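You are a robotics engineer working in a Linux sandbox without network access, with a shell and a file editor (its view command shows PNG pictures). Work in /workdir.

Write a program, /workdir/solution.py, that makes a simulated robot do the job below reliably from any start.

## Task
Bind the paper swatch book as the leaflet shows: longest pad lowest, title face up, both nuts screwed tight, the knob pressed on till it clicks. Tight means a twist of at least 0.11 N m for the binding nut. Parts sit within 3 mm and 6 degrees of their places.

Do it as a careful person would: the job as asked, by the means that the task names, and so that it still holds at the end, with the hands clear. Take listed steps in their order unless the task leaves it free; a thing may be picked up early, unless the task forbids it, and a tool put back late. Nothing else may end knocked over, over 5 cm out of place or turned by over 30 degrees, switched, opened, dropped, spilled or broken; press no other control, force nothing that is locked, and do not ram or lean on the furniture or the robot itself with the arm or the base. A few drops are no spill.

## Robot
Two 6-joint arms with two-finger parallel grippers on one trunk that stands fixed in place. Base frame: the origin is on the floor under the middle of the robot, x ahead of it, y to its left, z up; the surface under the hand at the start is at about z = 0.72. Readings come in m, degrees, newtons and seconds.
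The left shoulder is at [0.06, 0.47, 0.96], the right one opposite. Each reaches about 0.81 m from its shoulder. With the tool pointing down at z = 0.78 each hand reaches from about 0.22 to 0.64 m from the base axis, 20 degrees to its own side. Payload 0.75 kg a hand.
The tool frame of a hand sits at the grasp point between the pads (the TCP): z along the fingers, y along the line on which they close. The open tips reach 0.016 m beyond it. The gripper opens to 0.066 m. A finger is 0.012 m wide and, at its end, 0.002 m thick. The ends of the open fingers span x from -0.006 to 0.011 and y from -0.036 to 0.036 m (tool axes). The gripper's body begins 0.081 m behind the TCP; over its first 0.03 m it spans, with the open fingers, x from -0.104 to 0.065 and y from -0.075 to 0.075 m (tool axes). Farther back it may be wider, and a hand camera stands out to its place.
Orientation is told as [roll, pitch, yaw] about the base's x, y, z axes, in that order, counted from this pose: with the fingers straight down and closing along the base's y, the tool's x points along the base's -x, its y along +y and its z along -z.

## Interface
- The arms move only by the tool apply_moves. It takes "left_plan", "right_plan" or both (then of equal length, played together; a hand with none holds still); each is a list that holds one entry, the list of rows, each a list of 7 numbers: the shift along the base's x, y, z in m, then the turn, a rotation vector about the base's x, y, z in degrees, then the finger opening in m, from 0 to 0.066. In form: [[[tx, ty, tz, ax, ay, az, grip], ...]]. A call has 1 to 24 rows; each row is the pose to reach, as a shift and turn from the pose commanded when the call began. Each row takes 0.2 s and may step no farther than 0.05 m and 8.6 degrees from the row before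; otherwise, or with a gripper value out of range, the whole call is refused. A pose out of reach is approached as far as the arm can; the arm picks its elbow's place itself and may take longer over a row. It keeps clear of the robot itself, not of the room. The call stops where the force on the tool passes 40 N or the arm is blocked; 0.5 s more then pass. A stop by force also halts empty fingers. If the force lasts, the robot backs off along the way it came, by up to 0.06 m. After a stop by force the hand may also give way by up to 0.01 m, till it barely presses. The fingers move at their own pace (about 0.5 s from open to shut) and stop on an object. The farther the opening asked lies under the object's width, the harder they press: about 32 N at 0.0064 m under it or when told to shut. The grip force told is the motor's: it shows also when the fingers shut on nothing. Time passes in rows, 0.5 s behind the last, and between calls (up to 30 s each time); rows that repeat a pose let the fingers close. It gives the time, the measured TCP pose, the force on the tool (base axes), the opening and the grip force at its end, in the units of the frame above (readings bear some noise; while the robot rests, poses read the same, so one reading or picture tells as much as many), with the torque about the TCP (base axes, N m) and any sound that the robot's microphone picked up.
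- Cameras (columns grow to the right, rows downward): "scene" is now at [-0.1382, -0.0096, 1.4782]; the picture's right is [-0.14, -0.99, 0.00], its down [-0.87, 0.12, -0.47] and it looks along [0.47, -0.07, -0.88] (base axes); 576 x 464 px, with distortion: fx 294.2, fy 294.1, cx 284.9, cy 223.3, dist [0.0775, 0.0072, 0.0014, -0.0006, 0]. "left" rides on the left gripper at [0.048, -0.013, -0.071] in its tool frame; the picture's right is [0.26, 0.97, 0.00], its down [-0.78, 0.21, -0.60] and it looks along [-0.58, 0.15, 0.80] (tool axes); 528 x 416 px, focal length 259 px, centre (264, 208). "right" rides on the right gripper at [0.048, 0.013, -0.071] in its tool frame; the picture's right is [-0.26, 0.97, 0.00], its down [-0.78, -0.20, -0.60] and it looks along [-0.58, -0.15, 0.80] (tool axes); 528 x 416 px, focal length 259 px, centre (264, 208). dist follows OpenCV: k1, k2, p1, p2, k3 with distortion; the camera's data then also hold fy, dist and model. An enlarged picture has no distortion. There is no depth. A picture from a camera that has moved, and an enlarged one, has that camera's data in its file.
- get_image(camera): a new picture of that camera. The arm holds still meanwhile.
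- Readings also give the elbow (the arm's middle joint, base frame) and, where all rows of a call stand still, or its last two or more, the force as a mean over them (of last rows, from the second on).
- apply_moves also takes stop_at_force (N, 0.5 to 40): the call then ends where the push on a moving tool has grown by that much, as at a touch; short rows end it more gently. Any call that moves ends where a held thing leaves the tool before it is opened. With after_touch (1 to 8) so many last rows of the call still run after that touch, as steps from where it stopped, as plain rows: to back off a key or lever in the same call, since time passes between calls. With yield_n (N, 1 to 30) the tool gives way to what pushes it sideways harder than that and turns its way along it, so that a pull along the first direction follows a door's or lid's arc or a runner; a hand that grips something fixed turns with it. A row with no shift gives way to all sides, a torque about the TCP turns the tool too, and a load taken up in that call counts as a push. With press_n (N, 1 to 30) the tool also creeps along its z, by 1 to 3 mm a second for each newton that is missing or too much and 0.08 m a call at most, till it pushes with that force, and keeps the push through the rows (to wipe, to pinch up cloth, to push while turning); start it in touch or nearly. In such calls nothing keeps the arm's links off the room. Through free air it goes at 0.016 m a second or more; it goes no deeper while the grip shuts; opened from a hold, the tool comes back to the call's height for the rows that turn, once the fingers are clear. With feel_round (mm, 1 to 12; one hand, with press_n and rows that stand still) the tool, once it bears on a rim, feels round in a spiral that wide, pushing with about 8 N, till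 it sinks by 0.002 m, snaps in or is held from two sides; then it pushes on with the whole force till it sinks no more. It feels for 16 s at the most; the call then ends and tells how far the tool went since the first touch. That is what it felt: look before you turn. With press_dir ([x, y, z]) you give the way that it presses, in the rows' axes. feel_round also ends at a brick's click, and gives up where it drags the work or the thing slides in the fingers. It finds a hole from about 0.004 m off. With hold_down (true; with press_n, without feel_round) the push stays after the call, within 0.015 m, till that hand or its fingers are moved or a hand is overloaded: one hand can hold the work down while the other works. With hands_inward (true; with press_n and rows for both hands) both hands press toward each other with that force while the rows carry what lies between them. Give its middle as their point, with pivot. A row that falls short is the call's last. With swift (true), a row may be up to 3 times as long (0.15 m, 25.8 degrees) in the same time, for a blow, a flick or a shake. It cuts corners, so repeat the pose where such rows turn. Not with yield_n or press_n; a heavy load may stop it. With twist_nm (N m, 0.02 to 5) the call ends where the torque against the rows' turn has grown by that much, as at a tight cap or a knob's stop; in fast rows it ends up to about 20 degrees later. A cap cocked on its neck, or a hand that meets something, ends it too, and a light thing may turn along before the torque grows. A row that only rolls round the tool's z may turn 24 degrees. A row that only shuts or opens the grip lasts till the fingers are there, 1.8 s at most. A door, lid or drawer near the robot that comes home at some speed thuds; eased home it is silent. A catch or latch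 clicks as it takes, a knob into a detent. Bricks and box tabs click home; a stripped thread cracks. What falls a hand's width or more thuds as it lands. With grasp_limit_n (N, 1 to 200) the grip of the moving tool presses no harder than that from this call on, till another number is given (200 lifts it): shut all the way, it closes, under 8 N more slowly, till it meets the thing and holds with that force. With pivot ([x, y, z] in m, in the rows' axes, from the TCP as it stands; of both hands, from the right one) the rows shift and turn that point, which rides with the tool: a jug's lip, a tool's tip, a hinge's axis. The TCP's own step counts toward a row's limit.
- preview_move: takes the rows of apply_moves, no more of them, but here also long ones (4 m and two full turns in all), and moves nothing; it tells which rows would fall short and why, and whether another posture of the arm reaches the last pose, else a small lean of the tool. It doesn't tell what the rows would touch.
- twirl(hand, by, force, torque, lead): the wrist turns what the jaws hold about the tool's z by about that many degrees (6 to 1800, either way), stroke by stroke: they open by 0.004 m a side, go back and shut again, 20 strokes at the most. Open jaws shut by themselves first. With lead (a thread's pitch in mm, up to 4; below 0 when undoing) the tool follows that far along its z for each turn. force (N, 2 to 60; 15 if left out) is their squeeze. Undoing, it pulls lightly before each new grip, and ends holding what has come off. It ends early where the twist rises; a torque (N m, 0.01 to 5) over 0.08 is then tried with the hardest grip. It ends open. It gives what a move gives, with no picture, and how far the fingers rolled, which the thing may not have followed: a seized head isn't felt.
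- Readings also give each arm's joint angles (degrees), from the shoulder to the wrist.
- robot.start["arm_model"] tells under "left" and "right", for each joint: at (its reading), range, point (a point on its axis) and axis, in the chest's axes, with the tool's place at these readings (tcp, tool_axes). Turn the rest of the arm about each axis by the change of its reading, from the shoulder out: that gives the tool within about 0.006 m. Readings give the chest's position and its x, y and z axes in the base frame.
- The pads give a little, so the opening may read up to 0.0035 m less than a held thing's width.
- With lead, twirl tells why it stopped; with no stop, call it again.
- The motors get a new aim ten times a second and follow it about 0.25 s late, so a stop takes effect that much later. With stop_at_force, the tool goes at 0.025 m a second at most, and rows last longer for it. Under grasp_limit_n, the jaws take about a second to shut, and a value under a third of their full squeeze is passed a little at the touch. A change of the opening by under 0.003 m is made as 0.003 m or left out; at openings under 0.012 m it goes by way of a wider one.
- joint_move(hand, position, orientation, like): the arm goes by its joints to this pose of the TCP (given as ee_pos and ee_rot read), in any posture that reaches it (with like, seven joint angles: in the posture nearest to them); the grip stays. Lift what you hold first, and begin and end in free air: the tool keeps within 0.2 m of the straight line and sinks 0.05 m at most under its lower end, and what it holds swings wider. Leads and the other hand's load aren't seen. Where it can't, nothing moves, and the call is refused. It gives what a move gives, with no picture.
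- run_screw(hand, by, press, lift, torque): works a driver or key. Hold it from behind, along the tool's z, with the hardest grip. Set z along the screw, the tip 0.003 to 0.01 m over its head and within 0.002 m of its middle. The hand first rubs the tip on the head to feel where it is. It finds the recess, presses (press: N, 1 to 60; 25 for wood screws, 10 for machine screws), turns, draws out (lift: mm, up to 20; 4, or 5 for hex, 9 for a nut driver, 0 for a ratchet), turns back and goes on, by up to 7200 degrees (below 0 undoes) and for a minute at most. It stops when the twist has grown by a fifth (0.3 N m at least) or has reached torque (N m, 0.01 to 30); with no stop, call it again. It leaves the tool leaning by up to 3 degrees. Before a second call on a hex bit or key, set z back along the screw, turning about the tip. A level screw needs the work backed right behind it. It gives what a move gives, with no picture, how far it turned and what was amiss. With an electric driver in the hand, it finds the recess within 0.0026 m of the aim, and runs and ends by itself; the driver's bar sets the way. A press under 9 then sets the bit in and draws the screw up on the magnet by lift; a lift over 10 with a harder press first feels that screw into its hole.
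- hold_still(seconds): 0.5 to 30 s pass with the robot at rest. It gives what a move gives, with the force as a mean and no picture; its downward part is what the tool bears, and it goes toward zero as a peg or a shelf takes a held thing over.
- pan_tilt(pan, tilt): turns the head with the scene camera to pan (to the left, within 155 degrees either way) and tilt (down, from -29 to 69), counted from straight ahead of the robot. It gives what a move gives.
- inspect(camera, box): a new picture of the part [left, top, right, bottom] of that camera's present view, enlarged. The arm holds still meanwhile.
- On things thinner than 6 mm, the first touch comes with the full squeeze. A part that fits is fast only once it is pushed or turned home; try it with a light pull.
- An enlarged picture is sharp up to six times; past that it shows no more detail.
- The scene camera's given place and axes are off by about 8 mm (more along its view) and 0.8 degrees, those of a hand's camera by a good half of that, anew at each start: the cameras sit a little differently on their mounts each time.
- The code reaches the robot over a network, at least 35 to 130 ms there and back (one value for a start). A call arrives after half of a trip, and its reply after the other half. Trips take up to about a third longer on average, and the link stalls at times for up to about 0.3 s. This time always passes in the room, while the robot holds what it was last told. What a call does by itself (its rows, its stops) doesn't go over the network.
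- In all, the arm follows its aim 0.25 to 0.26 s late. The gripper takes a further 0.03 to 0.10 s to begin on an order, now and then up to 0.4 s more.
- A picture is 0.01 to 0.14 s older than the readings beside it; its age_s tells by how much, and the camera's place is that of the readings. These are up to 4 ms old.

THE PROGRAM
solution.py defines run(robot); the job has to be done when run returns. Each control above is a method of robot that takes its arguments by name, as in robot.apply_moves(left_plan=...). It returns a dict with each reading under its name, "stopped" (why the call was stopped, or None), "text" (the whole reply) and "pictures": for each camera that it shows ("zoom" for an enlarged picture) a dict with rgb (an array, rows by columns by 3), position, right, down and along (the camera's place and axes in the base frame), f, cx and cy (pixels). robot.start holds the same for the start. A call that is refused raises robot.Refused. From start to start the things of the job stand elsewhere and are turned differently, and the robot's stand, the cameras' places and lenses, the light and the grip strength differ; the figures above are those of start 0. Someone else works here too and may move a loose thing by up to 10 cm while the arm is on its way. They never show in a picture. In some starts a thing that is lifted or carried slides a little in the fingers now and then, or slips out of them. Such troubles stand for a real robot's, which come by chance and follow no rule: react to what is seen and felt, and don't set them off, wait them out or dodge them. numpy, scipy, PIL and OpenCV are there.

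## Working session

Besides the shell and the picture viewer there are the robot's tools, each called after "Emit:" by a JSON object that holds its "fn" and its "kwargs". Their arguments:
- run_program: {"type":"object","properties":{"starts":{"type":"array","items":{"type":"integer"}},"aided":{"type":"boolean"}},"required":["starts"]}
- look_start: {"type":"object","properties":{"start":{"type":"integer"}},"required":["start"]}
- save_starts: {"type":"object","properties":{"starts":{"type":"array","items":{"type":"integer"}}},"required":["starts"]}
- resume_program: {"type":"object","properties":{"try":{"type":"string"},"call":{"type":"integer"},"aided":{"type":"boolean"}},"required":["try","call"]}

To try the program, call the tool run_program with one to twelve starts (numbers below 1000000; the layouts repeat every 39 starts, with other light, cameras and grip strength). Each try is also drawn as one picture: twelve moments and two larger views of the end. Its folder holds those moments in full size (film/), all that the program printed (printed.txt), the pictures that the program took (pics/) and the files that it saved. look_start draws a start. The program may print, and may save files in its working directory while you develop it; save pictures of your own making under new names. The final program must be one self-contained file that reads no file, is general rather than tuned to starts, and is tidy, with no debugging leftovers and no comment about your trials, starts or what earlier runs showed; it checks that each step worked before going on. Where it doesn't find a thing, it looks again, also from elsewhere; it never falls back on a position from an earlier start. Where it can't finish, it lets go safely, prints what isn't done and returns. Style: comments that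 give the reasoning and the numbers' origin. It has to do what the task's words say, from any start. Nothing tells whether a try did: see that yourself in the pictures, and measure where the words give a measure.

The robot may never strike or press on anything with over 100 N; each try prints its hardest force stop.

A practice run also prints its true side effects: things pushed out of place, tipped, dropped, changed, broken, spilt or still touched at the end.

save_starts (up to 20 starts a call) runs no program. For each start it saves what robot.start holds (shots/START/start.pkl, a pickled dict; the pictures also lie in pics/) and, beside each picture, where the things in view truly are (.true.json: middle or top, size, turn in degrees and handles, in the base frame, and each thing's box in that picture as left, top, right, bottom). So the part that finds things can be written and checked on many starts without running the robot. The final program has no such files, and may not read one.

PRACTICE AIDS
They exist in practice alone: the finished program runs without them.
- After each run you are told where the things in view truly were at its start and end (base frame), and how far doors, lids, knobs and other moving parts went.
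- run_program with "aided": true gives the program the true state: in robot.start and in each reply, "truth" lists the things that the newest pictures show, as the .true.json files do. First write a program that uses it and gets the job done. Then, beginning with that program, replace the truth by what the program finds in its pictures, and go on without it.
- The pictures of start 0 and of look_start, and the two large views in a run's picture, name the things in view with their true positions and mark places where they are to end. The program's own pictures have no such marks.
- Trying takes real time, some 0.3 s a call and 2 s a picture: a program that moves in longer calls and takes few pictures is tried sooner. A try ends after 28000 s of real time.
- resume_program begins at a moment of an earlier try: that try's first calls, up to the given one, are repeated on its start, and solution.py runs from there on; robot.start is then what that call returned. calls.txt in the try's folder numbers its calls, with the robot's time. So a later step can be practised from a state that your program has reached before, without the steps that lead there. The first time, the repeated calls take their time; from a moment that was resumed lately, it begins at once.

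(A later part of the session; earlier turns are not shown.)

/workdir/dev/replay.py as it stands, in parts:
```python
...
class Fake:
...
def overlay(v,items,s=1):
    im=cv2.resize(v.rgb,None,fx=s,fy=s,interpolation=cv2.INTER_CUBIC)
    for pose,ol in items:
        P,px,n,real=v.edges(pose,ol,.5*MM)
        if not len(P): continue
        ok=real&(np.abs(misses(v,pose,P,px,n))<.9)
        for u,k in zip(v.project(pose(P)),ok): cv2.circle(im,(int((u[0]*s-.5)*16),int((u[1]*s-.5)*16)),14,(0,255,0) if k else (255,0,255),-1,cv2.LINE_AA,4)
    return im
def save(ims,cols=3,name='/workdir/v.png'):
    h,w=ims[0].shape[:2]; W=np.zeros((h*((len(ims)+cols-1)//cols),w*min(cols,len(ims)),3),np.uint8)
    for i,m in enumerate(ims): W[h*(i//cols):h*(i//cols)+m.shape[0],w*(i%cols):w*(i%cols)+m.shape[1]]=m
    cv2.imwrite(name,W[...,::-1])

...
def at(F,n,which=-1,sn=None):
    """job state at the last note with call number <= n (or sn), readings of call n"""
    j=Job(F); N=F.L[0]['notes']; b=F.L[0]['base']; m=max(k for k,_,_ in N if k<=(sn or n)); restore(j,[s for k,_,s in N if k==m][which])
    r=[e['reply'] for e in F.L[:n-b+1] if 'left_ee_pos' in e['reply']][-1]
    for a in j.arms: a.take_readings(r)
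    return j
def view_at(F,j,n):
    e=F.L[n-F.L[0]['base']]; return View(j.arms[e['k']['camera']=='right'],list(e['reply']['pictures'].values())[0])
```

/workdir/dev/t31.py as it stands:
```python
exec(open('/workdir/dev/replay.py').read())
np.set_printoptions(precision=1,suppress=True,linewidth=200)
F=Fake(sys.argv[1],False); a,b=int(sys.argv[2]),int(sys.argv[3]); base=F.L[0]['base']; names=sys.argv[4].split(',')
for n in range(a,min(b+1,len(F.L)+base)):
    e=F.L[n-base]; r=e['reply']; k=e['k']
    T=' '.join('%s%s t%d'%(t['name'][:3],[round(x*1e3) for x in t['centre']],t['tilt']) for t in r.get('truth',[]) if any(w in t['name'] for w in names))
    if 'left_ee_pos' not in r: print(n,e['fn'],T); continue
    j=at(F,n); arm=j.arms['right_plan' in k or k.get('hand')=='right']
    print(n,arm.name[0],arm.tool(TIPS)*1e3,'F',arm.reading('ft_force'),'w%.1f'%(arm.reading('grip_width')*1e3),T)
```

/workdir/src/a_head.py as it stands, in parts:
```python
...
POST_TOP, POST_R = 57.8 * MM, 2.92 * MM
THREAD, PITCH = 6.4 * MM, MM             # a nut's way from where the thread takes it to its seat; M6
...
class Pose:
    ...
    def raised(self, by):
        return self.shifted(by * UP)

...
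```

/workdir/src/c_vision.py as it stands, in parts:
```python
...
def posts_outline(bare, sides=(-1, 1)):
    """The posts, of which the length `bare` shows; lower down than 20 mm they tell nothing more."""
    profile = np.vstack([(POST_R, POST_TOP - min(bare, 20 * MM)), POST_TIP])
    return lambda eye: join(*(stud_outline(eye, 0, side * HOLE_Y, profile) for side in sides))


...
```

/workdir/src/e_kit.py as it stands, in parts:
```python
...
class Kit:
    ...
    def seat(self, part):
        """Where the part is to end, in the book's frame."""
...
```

```bash
cd /workdir; for s in 8 20; do echo == $s; grep -n -A400 "fitted spine" runs/041_start$s/notes.txt | cut -c1-170 | head -130; done
```

```text
== 8
166:500 fitted spine 
167-500 plan first  l(591,105,722 y-30|x2 h0 l35 lo3.5 o29 c0.0) l(467,-63,783 y-45|x2 h0 l35 lo3.5 o29 c0.0)
168-505 confirm first  [590.3 105.4 723.6|-0.0 0.0 -30.0] 0.88
169-511 confirm first  [590.1 105.5 724.5|-0.0 -0.0 -30.0] 0.88
170-513 confirm first  [590.2 106.1 725.1|-0.0 -0.0 -30.0] 0.84
171-515 grip first  14.7mm [-0.4 0.5 1.5|0.3 -0.1 -0.3]
172-517 held first  [452.2 -50.3 798.3|0.2 0.3 -45.6] 0.88 [0.7 -0.2 0.1|-0.0 -0.0 -0.0]
173-517 book first  [466.7 -75.7 734.5|0.0 -0.0 -0.6] 0.94 1.00
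174-525 felt first  [ 2.1 5.3 -0.1] [2.0, -1.7, 4.1]
175-528 held first  [454.0 -48.4 802.7|-0.5 -0.2 -45.8] 0.93 [-0.0 0.0 0.0|-0.0 -0.0 -0.0]
176-528 book first  [467.1 -75.4 734.5|0.0 -0.0 -0.6] 0.97 0.98
177-531 entered first  [-0.2 0.3 3.6] [ 0.1 -0.2 -3.8] [-7.7, 9.6, 5.4]
178-542 nut right 0.90 [1.1 -3.9 0.9|-0.0 0.0 0.0]
179-550 stroke 5 0.01 0.03 [ 0.5 -1.2 -1.5] 0.0mm
180-553 stroke 5 0.03 0.05 [ 0.3 -1.2 -0.4] 0.0mm
181-556 stroke 5 0.08 0.10 [ 0.3 -1.4 -0.7] 0.0mm
182-559 stroke 5 0.05 0.08 [ 0.7 -1.3 -0.6] 0.10
183-562 stroke 5 0.07 0.09 [ 0.3 -0.8 -1.4] 0.0mm
184-565 stroke 5 0.07 0.09 [-0.2 -1.4 -1.9] 0.10
185-569 stroke 23 0.15 0.14 [-0.8 0.4 -1.8] 32.80
186-573 stroke 5 0.09 0.10 [ 0.4 -0.4 0.8] 32.90
187-577 stroke 5 0.09 0.10 [-0. -0.4 0.9] 33.20
188-581 stroke 5 0.09 0.11 [ 0.7 -0.7 0.3] 32.90
189-585 stroke 5 0.11 0.13 [ 0.7 -0.8 0.8] 32.80
190-586 twist 0.040 0.053
191-589 stroke 23 0.11 0.10 [-1.  0.8 -1.1] 33.10
192-593 stroke 5 0.06 0.06 [0.5 0.3 0.9] 33.20
193-597 stroke 5 0.05 0.07 [ 0.7 -0.6 1.4] 33.10
194-601 stroke 5 0.11 0.12 [ 0.1 -0.1 0.1] 32.60
195-605 stroke 5 0.07 0.09 [ 0.6 -0.8 0.8] 33.20
196-606 twist 0.019 0.053
197-609 stroke 23 0.14 0.13 [-0.9 0.7 -1.7] 32.40
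198-613 stroke 5 0.07 0.08 [ 0.1 -0.2 0.5] 32.70
199-617 stroke 5 0.06 0.08 [ 0.7 -0.7 0.6] 33.40
200-621 stroke 5 0.08 0.09 [ 0.3 -0.4 0.3] 33.10
201-625 stroke 5 0.06 0.08 [ 0.4 -0.6 0.4] 32.50
202-626 twist 0.016 0.053
203-629 stroke 23 0.11 0.10 [-0.7 0.5 -1.4] 33.20
204-633 stroke 23 0.06 0.06 [-0.3 -0.1 -2.1] 33.40
205-637 stroke 23 0.11 0.10 [-0.9 0.7 -2.2] 32.60
206-641 stroke 5 0.09 0.09 [-0.4 0.1 0.1] 32.50
207-645 stroke 5 0.07 0.07 [-0.1 -0.3 0.2] 32.70
208-649 stroke 5 0.04 0.06 [ 0.5 -0.7 0.3] 32.70
209-653 stroke 5 0.06 0.08 [ 0.6 -0.4 0.4] 32.90
210-654 twist 0.012 0.053
211-657 stroke 23 0.09 0.08 [-0.7 0.7 -1.6] 33.30
212-661 stroke 23 0.07 0.07 [-0.6 0.2 -2.1] 33.10
213-665 stroke 23 0.10 0.10 [-0.4 0.1 -1.9] 33.40
214-669 stroke 23 0.10 0.10 [-0.4 0.2 -2. ] 33.60
215-673 stroke 23 0.10 0.11 [ 0.5 -0.5 -1.1] 33.40
216-677 stroke 23 0.16 0.18 [ 0.5 -0.6 -0.9] 32.80
217-681 stroke 5 0.11 0.15 [ 1.6 -1.4 -0.3] 33.20
218-685 stroke 5 0.11 0.13 [ 1.1 -0.9 0.2] 32.80
219-689 stroke 5 0.07 0.13 [ 2.6 -2.1 0.2] 33.10
220-693 stroke 5 0.09 0.13 [ 1.7 -1.8 -0.2] 33.30
221-694 twist 0.044 0.053
222-697 stroke 23 0.13 0.15 [ 0.9 -0.7 -1.5] 32.50
223-701 stroke 5 0.09 0.11 [ 1.2 -0.6 -0.1] 32.50
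224-705 stroke 5 0.13 0.16 [ 1.5 -1.2 0. ] 32.80
225-709 stroke 5 0.10 0.13 [ 0.8 -1.  0.1] 33.00
226-713 stroke 5 0.11 0.16 [ 2.1 -2.  0.1] 32.20
227-714 twist 0.054 0.053
228-717 stroke 23 0.14 0.15 [ 0.4 -0.4 -1.6] 33.50
229-721 stroke 5 0.08 0.13 [ 2.1 -1.4 0.6] 33.10
230-725 stroke 5 0.11 0.15 [ 1.7 -1.4 0.1] 32.90
231-729 stroke 5 0.05 0.10 [ 2.4 -1.8 0.1] 33.20
232-733 stroke 5 0.09 0.12 [ 1.2 -1.2 -0.5] 32.30
233-734 twist 0.030 0.053
234-737 stroke 23 0.13 0.15 [ 0.3 -0.6 -1.6] 33.40
235-741 stroke 5 0.11 0.15 [ 1.8 -1.5 -0.4] 33.20
236-745 stroke 5 0.10 0.15 [ 2. -2.3 -0.2] 33.40
237-749 stroke 5 0.10 0.16 [ 2.7 -2.1 0.4] 32.90
238-753 stroke 5 0.14 0.17 [ 1.3 -1.3 0. ] 32.90
239-754 twist 0.060 0.053
240-757 stroke 5 0.10 0.15 [ 1.9 -2.3 -0.6] 33.00
241-761 stroke 5 0.10 0.15 [ 2.5 -2.2 -0. ] 32.80
242-765 stroke 5 0.11 0.16 [ 2.1 -2.1 0.6] 33.10
243-769 stroke 5 0.14 0.18 [ 1.8 -2.  0.3] 33.20
244-770 twist 0.058 0.053
245-773 stroke 5 0.15 0.19 [ 1.9 -1.9 0. ] 32.40
246-777 stroke 5 0.10 0.15 [ 2.3 -2. -0.3] 32.80
247-781 stroke 5 0.12 0.16 [ 1.6 -1.8 0.1] 32.60
248-785 stroke 5 0.13 0.16 [ 1.2 -1.5 -0.3] 33.10
249-786 twist 0.069 0.053
250-789 stroke 5 0.11 0.16 [ 2.2 -2. -0.2] 32.40
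251-793 stroke 5 0.15 0.19 [ 1.5 -1.8 0. ] 33.00
252-797 stroke 5 0.14 0.18 [ 1.5 -1.9 -0.5] 33.10
253-801 stroke 5 0.10 0.14 [ 1.7 -1.7 -0.2] 32.70
254-802 twist 0.071 0.053
255-805 stroke 5 0.14 0.18 [ 1.4 -1.5 -0.6] 33.10
256-809 stroke 5 0.13 0.17 [ 1.5 -1.7 -0.3] 33.30
257-813 stroke 5 0.10 0.15 [ 2. -2. -0.2] 32.80
258-817 stroke 5 0.12 0.16 [ 1.5 -1.9 -0.6] 32.80
259-818 twist 0.071 0.053
260-821 stroke 5 0.14 0.19 [ 2. -2.1 -0.1] 33.00
261-825 stroke 5 0.12 0.16 [ 1.9 -1.8 0.3] 32.70
262-829 stroke 5 0.06 0.10 [ 1.8 -1.9 -0.4] 32.50
263-833 stroke 5 0.10 0.14 [ 1.5 -1.8 0.1] 33.00
264-834 twist 0.051 0.053
265-837 stroke 23 0.13 0.15 [ 0.3 -0.6 -1.2] 33.40
266-841 stroke 5 0.11 0.15 [ 2.1 -1.3 0.3] 32.70
267-845 stroke 5 0.13 0.17 [ 1.4 -1.4 -0.4] 33.40
268-849 stroke 5 0.08 0.11 [ 1.4 -1.4 -0.6] 33.50
269-853 stroke 5 0.16 0.19 [ 1.1 -1.2 -0.7] 32.90
270-854 twist 0.068 0.053
271->> 854 The first nut is screwed down, with a twist of 0.07 N m.
272-854 fitted first 
273-854 plan second r(417,-146,734 y-90|x1 h0 l20 lo3.5 o29 c0.0) r(468,-94,785 y52|x1 h0 l20 lo3.5 o29 c0.0)
274-858 confirm second [418.5 -144.9 733.5|0.0 -0.0 -90.0] 0.91
275-860 confirm second [418.3 -145.4 733.4|0.0 -0.0 -90.0] 0.93
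276-862 confirm second [418.2 -145.5 733.8|0.0 -0.0 -90.0] 0.96
277-864 grip second 14.7mm [-2.0 0.0 2.2|0.0 0.5 0.1]
278-867 held second [457.2 -108.2 801.7|-0.0 -0.2 52.2] 0.97 [0.9 0.1 0.1|0.0 -0.0 -0.0]
279-867 book second [467.0 -80.8 734.5|0.0 -0.0 -0.6] 0.87 1.00
280-872 felt second [ 0.9 4.8 -0.8] [-7.3, -3.6, 3.3]
281-875 held second [457.2 -110.3 803.5|-0.1 -0.4 51.8] 0.95 [0.1 -0.1 0.0|0.0 -0.0 -0.0]
282-875 book second [467.3 -80.5 734.5|0.0 -0.0 -0.6] 0.89 1.00
283-878 entered second [-0.1 0.1 3.6] [ 0.4 0.4 -3.5] [0.6, -0.4, 5.6]
284-887 nut right 0.57 [0.9 1.3 1.0|0.0 0.0 0.0]
285-893 stroke 5 0.10 0.03 [ 1.7 -1.  0.7] 0.10
286-896 stroke 5 0.10 0.09 [-0.1 -0.8 0.2] 0.10
287-899 stroke 5 0.14 0.08 [ 1.6 -0.3 -0. ] 0.0mm
288-902 stroke 5 0.06 0.04 [ 0.4 -0.1 0.4] 0.10
289-905 stroke 5 0.03 0.02 [ 0.1 -1.1 -0. ] 0.10
290-908 stroke 5 0.08 0.05 [0.8 0.3 0.7] 0.20
291-912 stroke 23 0.05 0.03 [-0.7 1. -0.4] 32.60
292-916 stroke 23 0.09 0.06 [-0.3 0.6 -0.1] 32.60
293-920 stroke 23 0.10 0.10 [-0.7 -0.4 -0.9] 32.50
294-924 stroke 23 0.06 0.05 [-0.5 0.6 -0.2] 33.50
295-928 stroke 23 0.13 0.12 [-0.2 -0.1 -0.1] 33.10
== 20
137:436 fitted spine 
138-436 plan first  r(451,-75,732 y68|x2 h0 l30 lo3.5 o29 c0.0) r(514,-3,782 y53|x2 h0 l30 lo3.5 o29 c0.0)
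139-443 confirm first  [452.2 -76.6 733.6|-0.0 -0.0 67.5] 1.00
140-449 confirm first  [452.1 -76.9 734.5|-0.0 -0.0 67.5] 1.00
141-451 confirm first  [452.2 -77.2 735.2|-0.0 -0.0 67.5] 1.00
142-453 grip first  14.7mm [-0.6 -1.4 2.3|0.3 -0.3 -0.2]
143-455 held first  [502.5 -20.9 795.9|-0.4 0.3 53.0] 0.93 [0.6 -0.1 -0.0|0.0 -0.0 -0.0]
144-455 book first  [515.0 -21.2 731.0|0.0 -0.0 1.3] 1.00 0.51
145-460 felt first  [3.3 4.3 3.9] [1.4, 1.6, 6.8]
146-463 held first  [502.8 -21.1 795.1|-0.0 -0.0 53.9] 0.81 [0.2 0.4 0.1|-0.0 0.0 0.0]
147-463 book first  [515.3 -21.1 731.0|0.0 -0.0 1.3] 1.00 0.50
148-470 entered first  [-0.  0.1 3.7] [-0.8 0.8 -3.2] [-6.4, -5.4, 5.0]
149-480 nut right 0.53 [5.3 0.2 -7.1|-0.0 -0.0 -0.0]
150-487 stroke 5 0.17 0.09 [ 1.1 -0. -1.6] 0.0mm
151-490 stroke 5 0.13 0.05 [ 1.5 -0. -1.4] 0.80
152-493 stroke 5 0.14 0.05 [ 0.3 0.1 -1.2] 0.0mm
153-496 stroke 5 0.18 0.09 [ 0.3 0. -1.1] 0.10
154-499 stroke 5 0.13 0.06 [ 1.6 -0.2 -1.3] 0.0mm
155-502 stroke 5 0.16 0.06 [-0.1 -0.1 -1.3] 0.10
156-506 stroke 15 0.28 0.12 [-1.9 1.3 -1.3] 29.00
157-510 stroke 5 0.20 0.12 [ 1.4 -0.6 1.3] 28.80
158-514 stroke 5 0.24 0.14 [ 0.6 -0.1 1.2] 29.10
159-518 stroke 5 0.21 0.12 [ 1. -0.5 1.3] 28.80
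160-522 stroke 5 0.20 0.13 [ 1.8 -1.2 0.8] 28.80
161-523 twist 0.061 0.151
162-526 stroke 5 0.19 0.12 [ 1.5 -1.  1.1] 29.30
163-530 stroke 5 0.25 0.16 [ 0.9 -0.3 1.6] 29.30
164-534 stroke 5 0.29 0.20 [ 2. -0.1 1. ] 29.60
165-538 stroke 5 0.19 0.12 [ 1.8 -0.6 0.5] 28.80
166-539 twist 0.079 0.151
167-542 stroke 5 0.22 0.14 [ 1.4 -0.3 1.1] 29.10
168-546 stroke 5 0.25 0.16 [ 0.9 -0.7 1.3] 29.50
169-550 stroke 5 0.19 0.12 [ 1.3 -1.3 1.8] 29.00
170-554 stroke 5 0.15 0.09 [ 2. -0.7 0.3] 29.30
171-555 twist 0.053 0.151
172-558 stroke 15 0.33 0.17 [-2.7 0.8 -0.4] 29.00
173-562 stroke 5 0.18 0.11 [ 1.4 -0.8 1.6] 28.90
174-566 stroke 5 0.24 0.15 [ 1.4 -0.3 1.2] 29.00
175-570 stroke 5 0.18 0.11 [ 1.5 -0.9 1. ] 29.00
176-574 stroke 5 0.21 0.13 [ 0.9 -0.3 1.2] 29.30
177-575 twist 0.051 0.151
178-578 stroke 15 0.31 0.15 [-2.  0.9 -0.1] 29.10
179-582 stroke 5 0.21 0.14 [ 1.3 -1.1 0.6] 28.70
180-586 stroke 5 0.12 0.06 [ 2.1 -1.  0.7] 28.80
181-590 stroke 5 0.18 0.10 [ 0.7 -1.2 0.4] 28.80
182-594 stroke 5 0.16 0.09 [ 1.3 -0.8 2.5] 29.10
183-595 twist 0.015 0.151
184-598 stroke 15 0.37 0.20 [-2.6 1.2 0.4] 29.00
185-602 stroke 5 0.21 0.13 [ 1.8 -0.3 1.2] 29.00
186-606 stroke 5 0.16 0.10 [ 2.3 -1.  0.7] 28.70
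187-610 stroke 5 0.20 0.13 [ 1.6 -1.2 1.2] 29.10
188-614 stroke 5 0.20 0.13 [ 1.9 -0.3 1.3] 28.80
189-615 twist 0.041 0.151
190-618 stroke 15 0.29 0.14 [-1.6 0.8 0.4] 29.20
191-622 stroke 5 0.15 0.07 [ 0.8 -0.8 0.5] 29.00
192-626 stroke 5 0.17 0.09 [ 1.2 -1.  1.4] 29.30
193-630 stroke 5 0.17 0.09 [ 1.3 -0.7 1.2] 28.90
194-634 stroke 5 0.20 0.12 [ 1. -0.7 1.1] 28.70
195-635 twist 0.019 0.151
196-638 stroke 15 0.30 0.16 [-0.6 0.8 1.7] 29.40
197-642 stroke 5 0.18 0.11 [ 1.4 -0.8 1.4] 28.60
198-646 stroke 5 0.19 0.11 [ 1.1 -0.2 1.6] 29.30
199-650 stroke 5 0.22 0.14 [ 1.5 -0.4 1.6] 29.00
200-654 stroke 5 0.25 0.18 [ 1.3 -0.8 1.4] 29.20
201-655 twist 0.058 0.151
202-658 stroke 5 0.22 0.14 [ 1.3 -0.3 1.9] 29.00
203-662 stroke 5 0.31 0.19 [ 0.4 -0.1 1.9] 28.50
204-666 stroke 5 0.26 0.14 [-0.3 0.3 1.8] 28.60
205-670 stroke 5 0.18 0.09 [ 0.5 -0.4 1.8] 29.40
206-671 twist 0.090 0.151
207-674 stroke 5 0.21 0.11 [ 0.8 -0.2 2. ] 29.00
208-678 stroke 5 0.24 0.13 [0.7 0.8 2.1] 28.70
209-682 stroke 5 0.24 0.15 [ 0.4 -0.6 2.2] 29.00
210-686 stroke 5 0.22 0.14 [ 1. -0.6 2. ] 29.50
211-687 twist 0.075 0.151
212-690 stroke 5 0.18 0.11 [ 1.9 -0.6 2.2] 29.10
213-694 stroke 5 0.23 0.14 [ 1. -0.1 2.4] 28.90
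214-698 stroke 5 0.24 0.15 [1.5 0.2 2.6] 28.80
215-702 stroke 5 0.17 0.09 [ 1.5 -0.5 2.3] 29.10
216-703 twist 0.053 0.151
217-706 stroke 15 0.32 0.18 [-0.4 1.  2.9] 29.30
218-710 stroke 5 0.24 0.17 [ 1.2 -0.9 2.4] 28.70
219-714 stroke 5 0.29 0.23 [ 2.1 -0.9 2.7] 29.00
220-718 stroke 5 0.35 0.29 [ 2. -1.1 2.5] 28.70
221-722 stroke 5 0.30 0.25 [ 2.7 -1.2 2.7] 29.00
222-723 twist 0.143 0.151
223->> 723 The first nut is screwed down, with a twist of 0.14 N m.
224-723 fitted first 
225-723 plan second l(553,46,732 y-60|x2 h0 l35 lo3.5 o29 c0.0) l(521,-36,782 y-51|x2 h0 l35 lo3.5 o29 c0.3)
226-730 confirm second [553.1 46.7 732.2|-0.0 0.0 -60.0] 0.67
227-736 confirm second [552.9 47.0 732.8|-0.0 0.0 -60.0] 0.71
228-739 confirm second [553.3 47.1 733.2|-0.0 0.0 -60.0] 0.62
229-741 grip second 14.5mm [1.0 0.3 1.2|-0.1 -0.1 -0.0]
230-743 held second [508.4 -17.8 795.8|0.2 0.2 -51.3] 0.89 [-0.7 -0.0 0.1|-0.0 -0.0 0.0]
231-743 book second [522.9 -23.6 731.0|0.0 -0.0 1.3] 0.37 1.00
232->> 743 the place for the second nut is not seen; trying again
233-745 held second [502.9 42.5 751.6|0.5 -0.1 -90.1] 0.61 [0.3 -0.1 0.0|0.0 0.0 0.0]
234-749 plan second l(501,43,732 y-90|x2 h0 l35 lo3.5 o29 c0.0) l(521,-36,782 y-51|x2 h0 l35 lo3.5 o29 c0.3)
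235-752 confirm second [504.5 40.6 732.8|0.0 -0.0 -90.0] 0.64
236-756 confirm second [504.6 41.1 733.3|-0.0 0.0 -90.0] 0.64
237-759 confirm second [504.6 41.2 733.5|-0.0 0.0 -90.0] 0.57
238-761 grip second 14.5mm [0.2 0.2 0.1|-0.3 0.1 -0.0]
239-763 held second [508.5 -16.8 796.0|0.1 0.1 -51.3] 0.86 [-0.6 -0.0 0.0|-0.0 -0.0 0.0]
240-763 book second [522.9 -23.3 731.0|0.0 -0.0 1.3] 0.36 1.00
241->> 763 the place for the second nut is not seen; trying again
242-765 held second [500.9 42.5 751.3|0.3 0.0 -90.3] 0.62 [0.2 -0.0 0.0|0.0 0.0 0.0]
243-769 plan second l(501,43,732 y-90|x2 h0 l35 lo3.5 o29 c0.0) l(521,-36,782 y-51|x2 h0 l35 lo3.5 o29 c0.3)
244-772 confirm second [501.6 41.8 732.7|-0.0 0.0 -90.0] 0.66
245-778 confirm second [501.2 42.2 732.9|-0.0 0.0 -90.0] 0.59
246-780 confirm second [501.9 42.5 733.4|-0.0 0.0 -90.0] 0.55
247-782 grip second 14.5mm [-0.7 -0.1 0.9|-0.0 -0.0 -0.3]
248-784 held second [508.7 -19.2 798.3|-0.0 0.1 -51.4] 0.73 [0.1 -0.0 0.0|-0.0 -0.0 0.0]
249-784 book second [522.8 -23.8 731.0|0.0 -0.0 1.3] 0.35 1.00
250->> 784 the place for the second nut is not seen; trying again
251-786 held second [501.9 40.1 755.0|0.1 -0.6 -90.1] 0.59 [0.2 -0.1 0.0|0.0 0.0 0.0]
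252-792 plan second l(501,43,732 y-90|x2 h0 l35 lo3.5 o29 c0.0) l(521,-36,782 y-51|x2 h0 l35 lo3.5 o29 c0.3)
253-795 confirm second [501.4 42.2 732.5|-0.0 0.0 -90.0] 0.64
254-797 confirm second [501.6 42.4 733.0|-0.0 0.0 -90.0] 0.64
255-799 confirm second [501.7 42.6 733.4|-0.0 0.0 -90.0] 0.57
256-801 grip second 14.7mm [-2.3 -3.1 -0.2|-0.8 0.3 0.1]
257-803 held second [508.5 -19.2 796.7|-0.2 0.1 -51.3] 0.87 [0.1 0.0 0.0|-0.0 -0.0 0.0]
258-803 book second [522.8 -23.9 731.0|0.0 -0.0 1.3] 0.35 1.00
259->> 803 the place for the second nut is not seen; trying again
260-805 held second [502.3 41.0 752.0|0.2 -0.1 -89.9] 0.57 [0.3 -0.1 0.0|0.0 0.0 0.0]
261-809 plan second l(501,43,732 y-90|x2 h0 l35 lo3.5 o29 c0.0) l(521,-36,782 y-51|x2 h0 l35 lo3.5 o29 c0.3)
262-812 confirm second [501.2 41.9 732.9|0.0 0.0 -90.0] 0.66
263-816 confirm second [501.2 42.3 733.1|-0.0 0.0 -90.0] 0.71
264-818 confirm second [501.2 42.3 733.4|-0.0 0.0 -90.0] 0.57
265-820 grip second 14.7mm [-1.2 -0.7 0.1|-0.5 0.1 0.2]
266-822 held second [508.2 -18.1 796.5|-0.1 0.1 -51.3] 0.86 [-0.3 0.0 0.0|-0.0 -0.0 0.0]
```

```bash
cd /workdir; cat > dev/t32.py <<'E'
exec(open('/workdir/dev/replay.py').read())
F=Fake('041_start20'); ims=[]
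for n in (743,455,463):
    j=at(F,n); v=view_at(F,j,n); k=j.kit; part=k.nuts[1 if n>700 else 0]
    ims.append(overlay(v,[(k.book,posts_outline(POST_TOP-k.seat(part).p[2]))],1.5))
j=at(F,480)
for n in range(474,481):
    if F.L[n]['fn']=='inspect':
        j=at(F,n,sn=480); v=view_at(F,j,n); k=j.kit; ims.append(overlay(v,[((k.book@k.seat(k.nuts[0])).raised(THREAD),nut_outline)],1.5))
save(ims,3)
E
python3 dev/t32.py; python3 dev/t31.py 041_start20 468 486 nut,strip | cut -c1-200
```

```text
468 r [515.6  -4.5 802.9] F [5.2, 7.1, -4.1] w14.7 spi[515, -25, 775] t0 bin[515, -9, 799] t0 bin[553, 39, 735] t0
469 r [516.   -4.9 800.1] F [-0.8, 0.2, 1.9] w14.7 spi[515, -25, 775] t0 bin[515, -9, 796] t1 bin[553, 39, 735] t0
470 r [515.1  -5.2 793.3] F [-6.4, -5.4, 5.0] w14.7 spi[514, -25, 775] t0 bin[514, -10, 789] t0 bin[553, 39, 735] t0
471 r [515.5  -4.6 793.3] F [-12.0, -10.4, 5.5] w14.7 spi[515, -24, 775] t0 bin[514, -9, 789] t0 bin[553, 39, 735] t0
472 r [515.9  -4.9 789.8] F [-8.3, -7.8, 2.8] w29.7 spi[515, -25, 775] t0 bin[514, -9, 789] t0 bin[553, 39, 735] t0
473 r [515.6  -5.6 818.8] F [-0.4, -0.5, -4.9] w29.7 spi[515, -25, 775] t0 bin[514, -9, 789] t0 bin[553, 39, 735] t0
474 r [515.9  -5.7 819.9] F [-0.7, -0.8, -4.8] w35.7 spi[515, -25, 775] t0 bin[514, -9, 789] t0 bin[553, 39, 735] t0
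475 r [509.8  -5.5 825.2] F [-11.2, -8.0, 1.6] w35.7 spi[515, -25, 775] t0 bin[514, -9, 789] t0 bin[553, 39, 735] t0
476 r [516.8  -3.8 814.9] F [-0.3, 0.4, 1.6] w35.7 spi[515, -25, 775] t0 bin[514, -9, 789] t0 bin[553, 39, 735] t0
477 inspect spi[515, -25, 775] t0 bin[514, -9, 789] t0 bin[553, 39, 735] t0
478 r [505.2 -14.1 817.3] F [-10.0, -12.1, 1.1] w35.7 spi[515, -25, 775] t0 bin[514, -9, 789] t0 bin[553, 39, 735] t0
479 r [518.5  -7.2 813.9] F [1.4, 2.9, 3.8] w35.7 spi[515, -25, 775] t0 bin[514, -9, 789] t0 bin[553, 39, 735] t0
480 inspect spi[515, -25, 775] t0 bin[514, -9, 789] t0 bin[553, 39, 735] t0
481 r [518.5  -6.9 812.2] F [2.5, 3.6, 1.4] w22.7 spi[515, -25, 775] t0 bin[514, -9, 789] t0 bin[553, 39, 735] t0
482 r [521.1  -7.2 799.5] F [-9.2, -12.2, 2.4] w22.7 spi[515, -25, 775] t0 bin[514, -9, 789] t0 bin[553, 39, 735] t0
483 r [522.3  -5.8 807.8] F [3.3, 3.8, -3.9] w22.7 spi[515, -25, 775] t0 bin[514, -9, 789] t0 bin[553, 39, 735] t0
484 r [521.4  -6.1 798.4] F [-0.2, -1.8, 3.2] w22.7 spi[515, -25, 775] t0 bin[514, -9, 789] t0 bin[553, 39, 735] t0
485 r [521.8  -5.6 784.5] F [-8.4, -12.1, 2.9] w22.7 spi[515, -25, 775] t0 bin[514, -9, 789] t0 bin[553, 39, 735] t0
486 r [523.4  -5.  786.4] F [8.0, 10.2, -5.4] w22.7 spi[514, -24, 775] t0 bin[514, -9, 789] t0 bin[553, 39, 735] t0
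```

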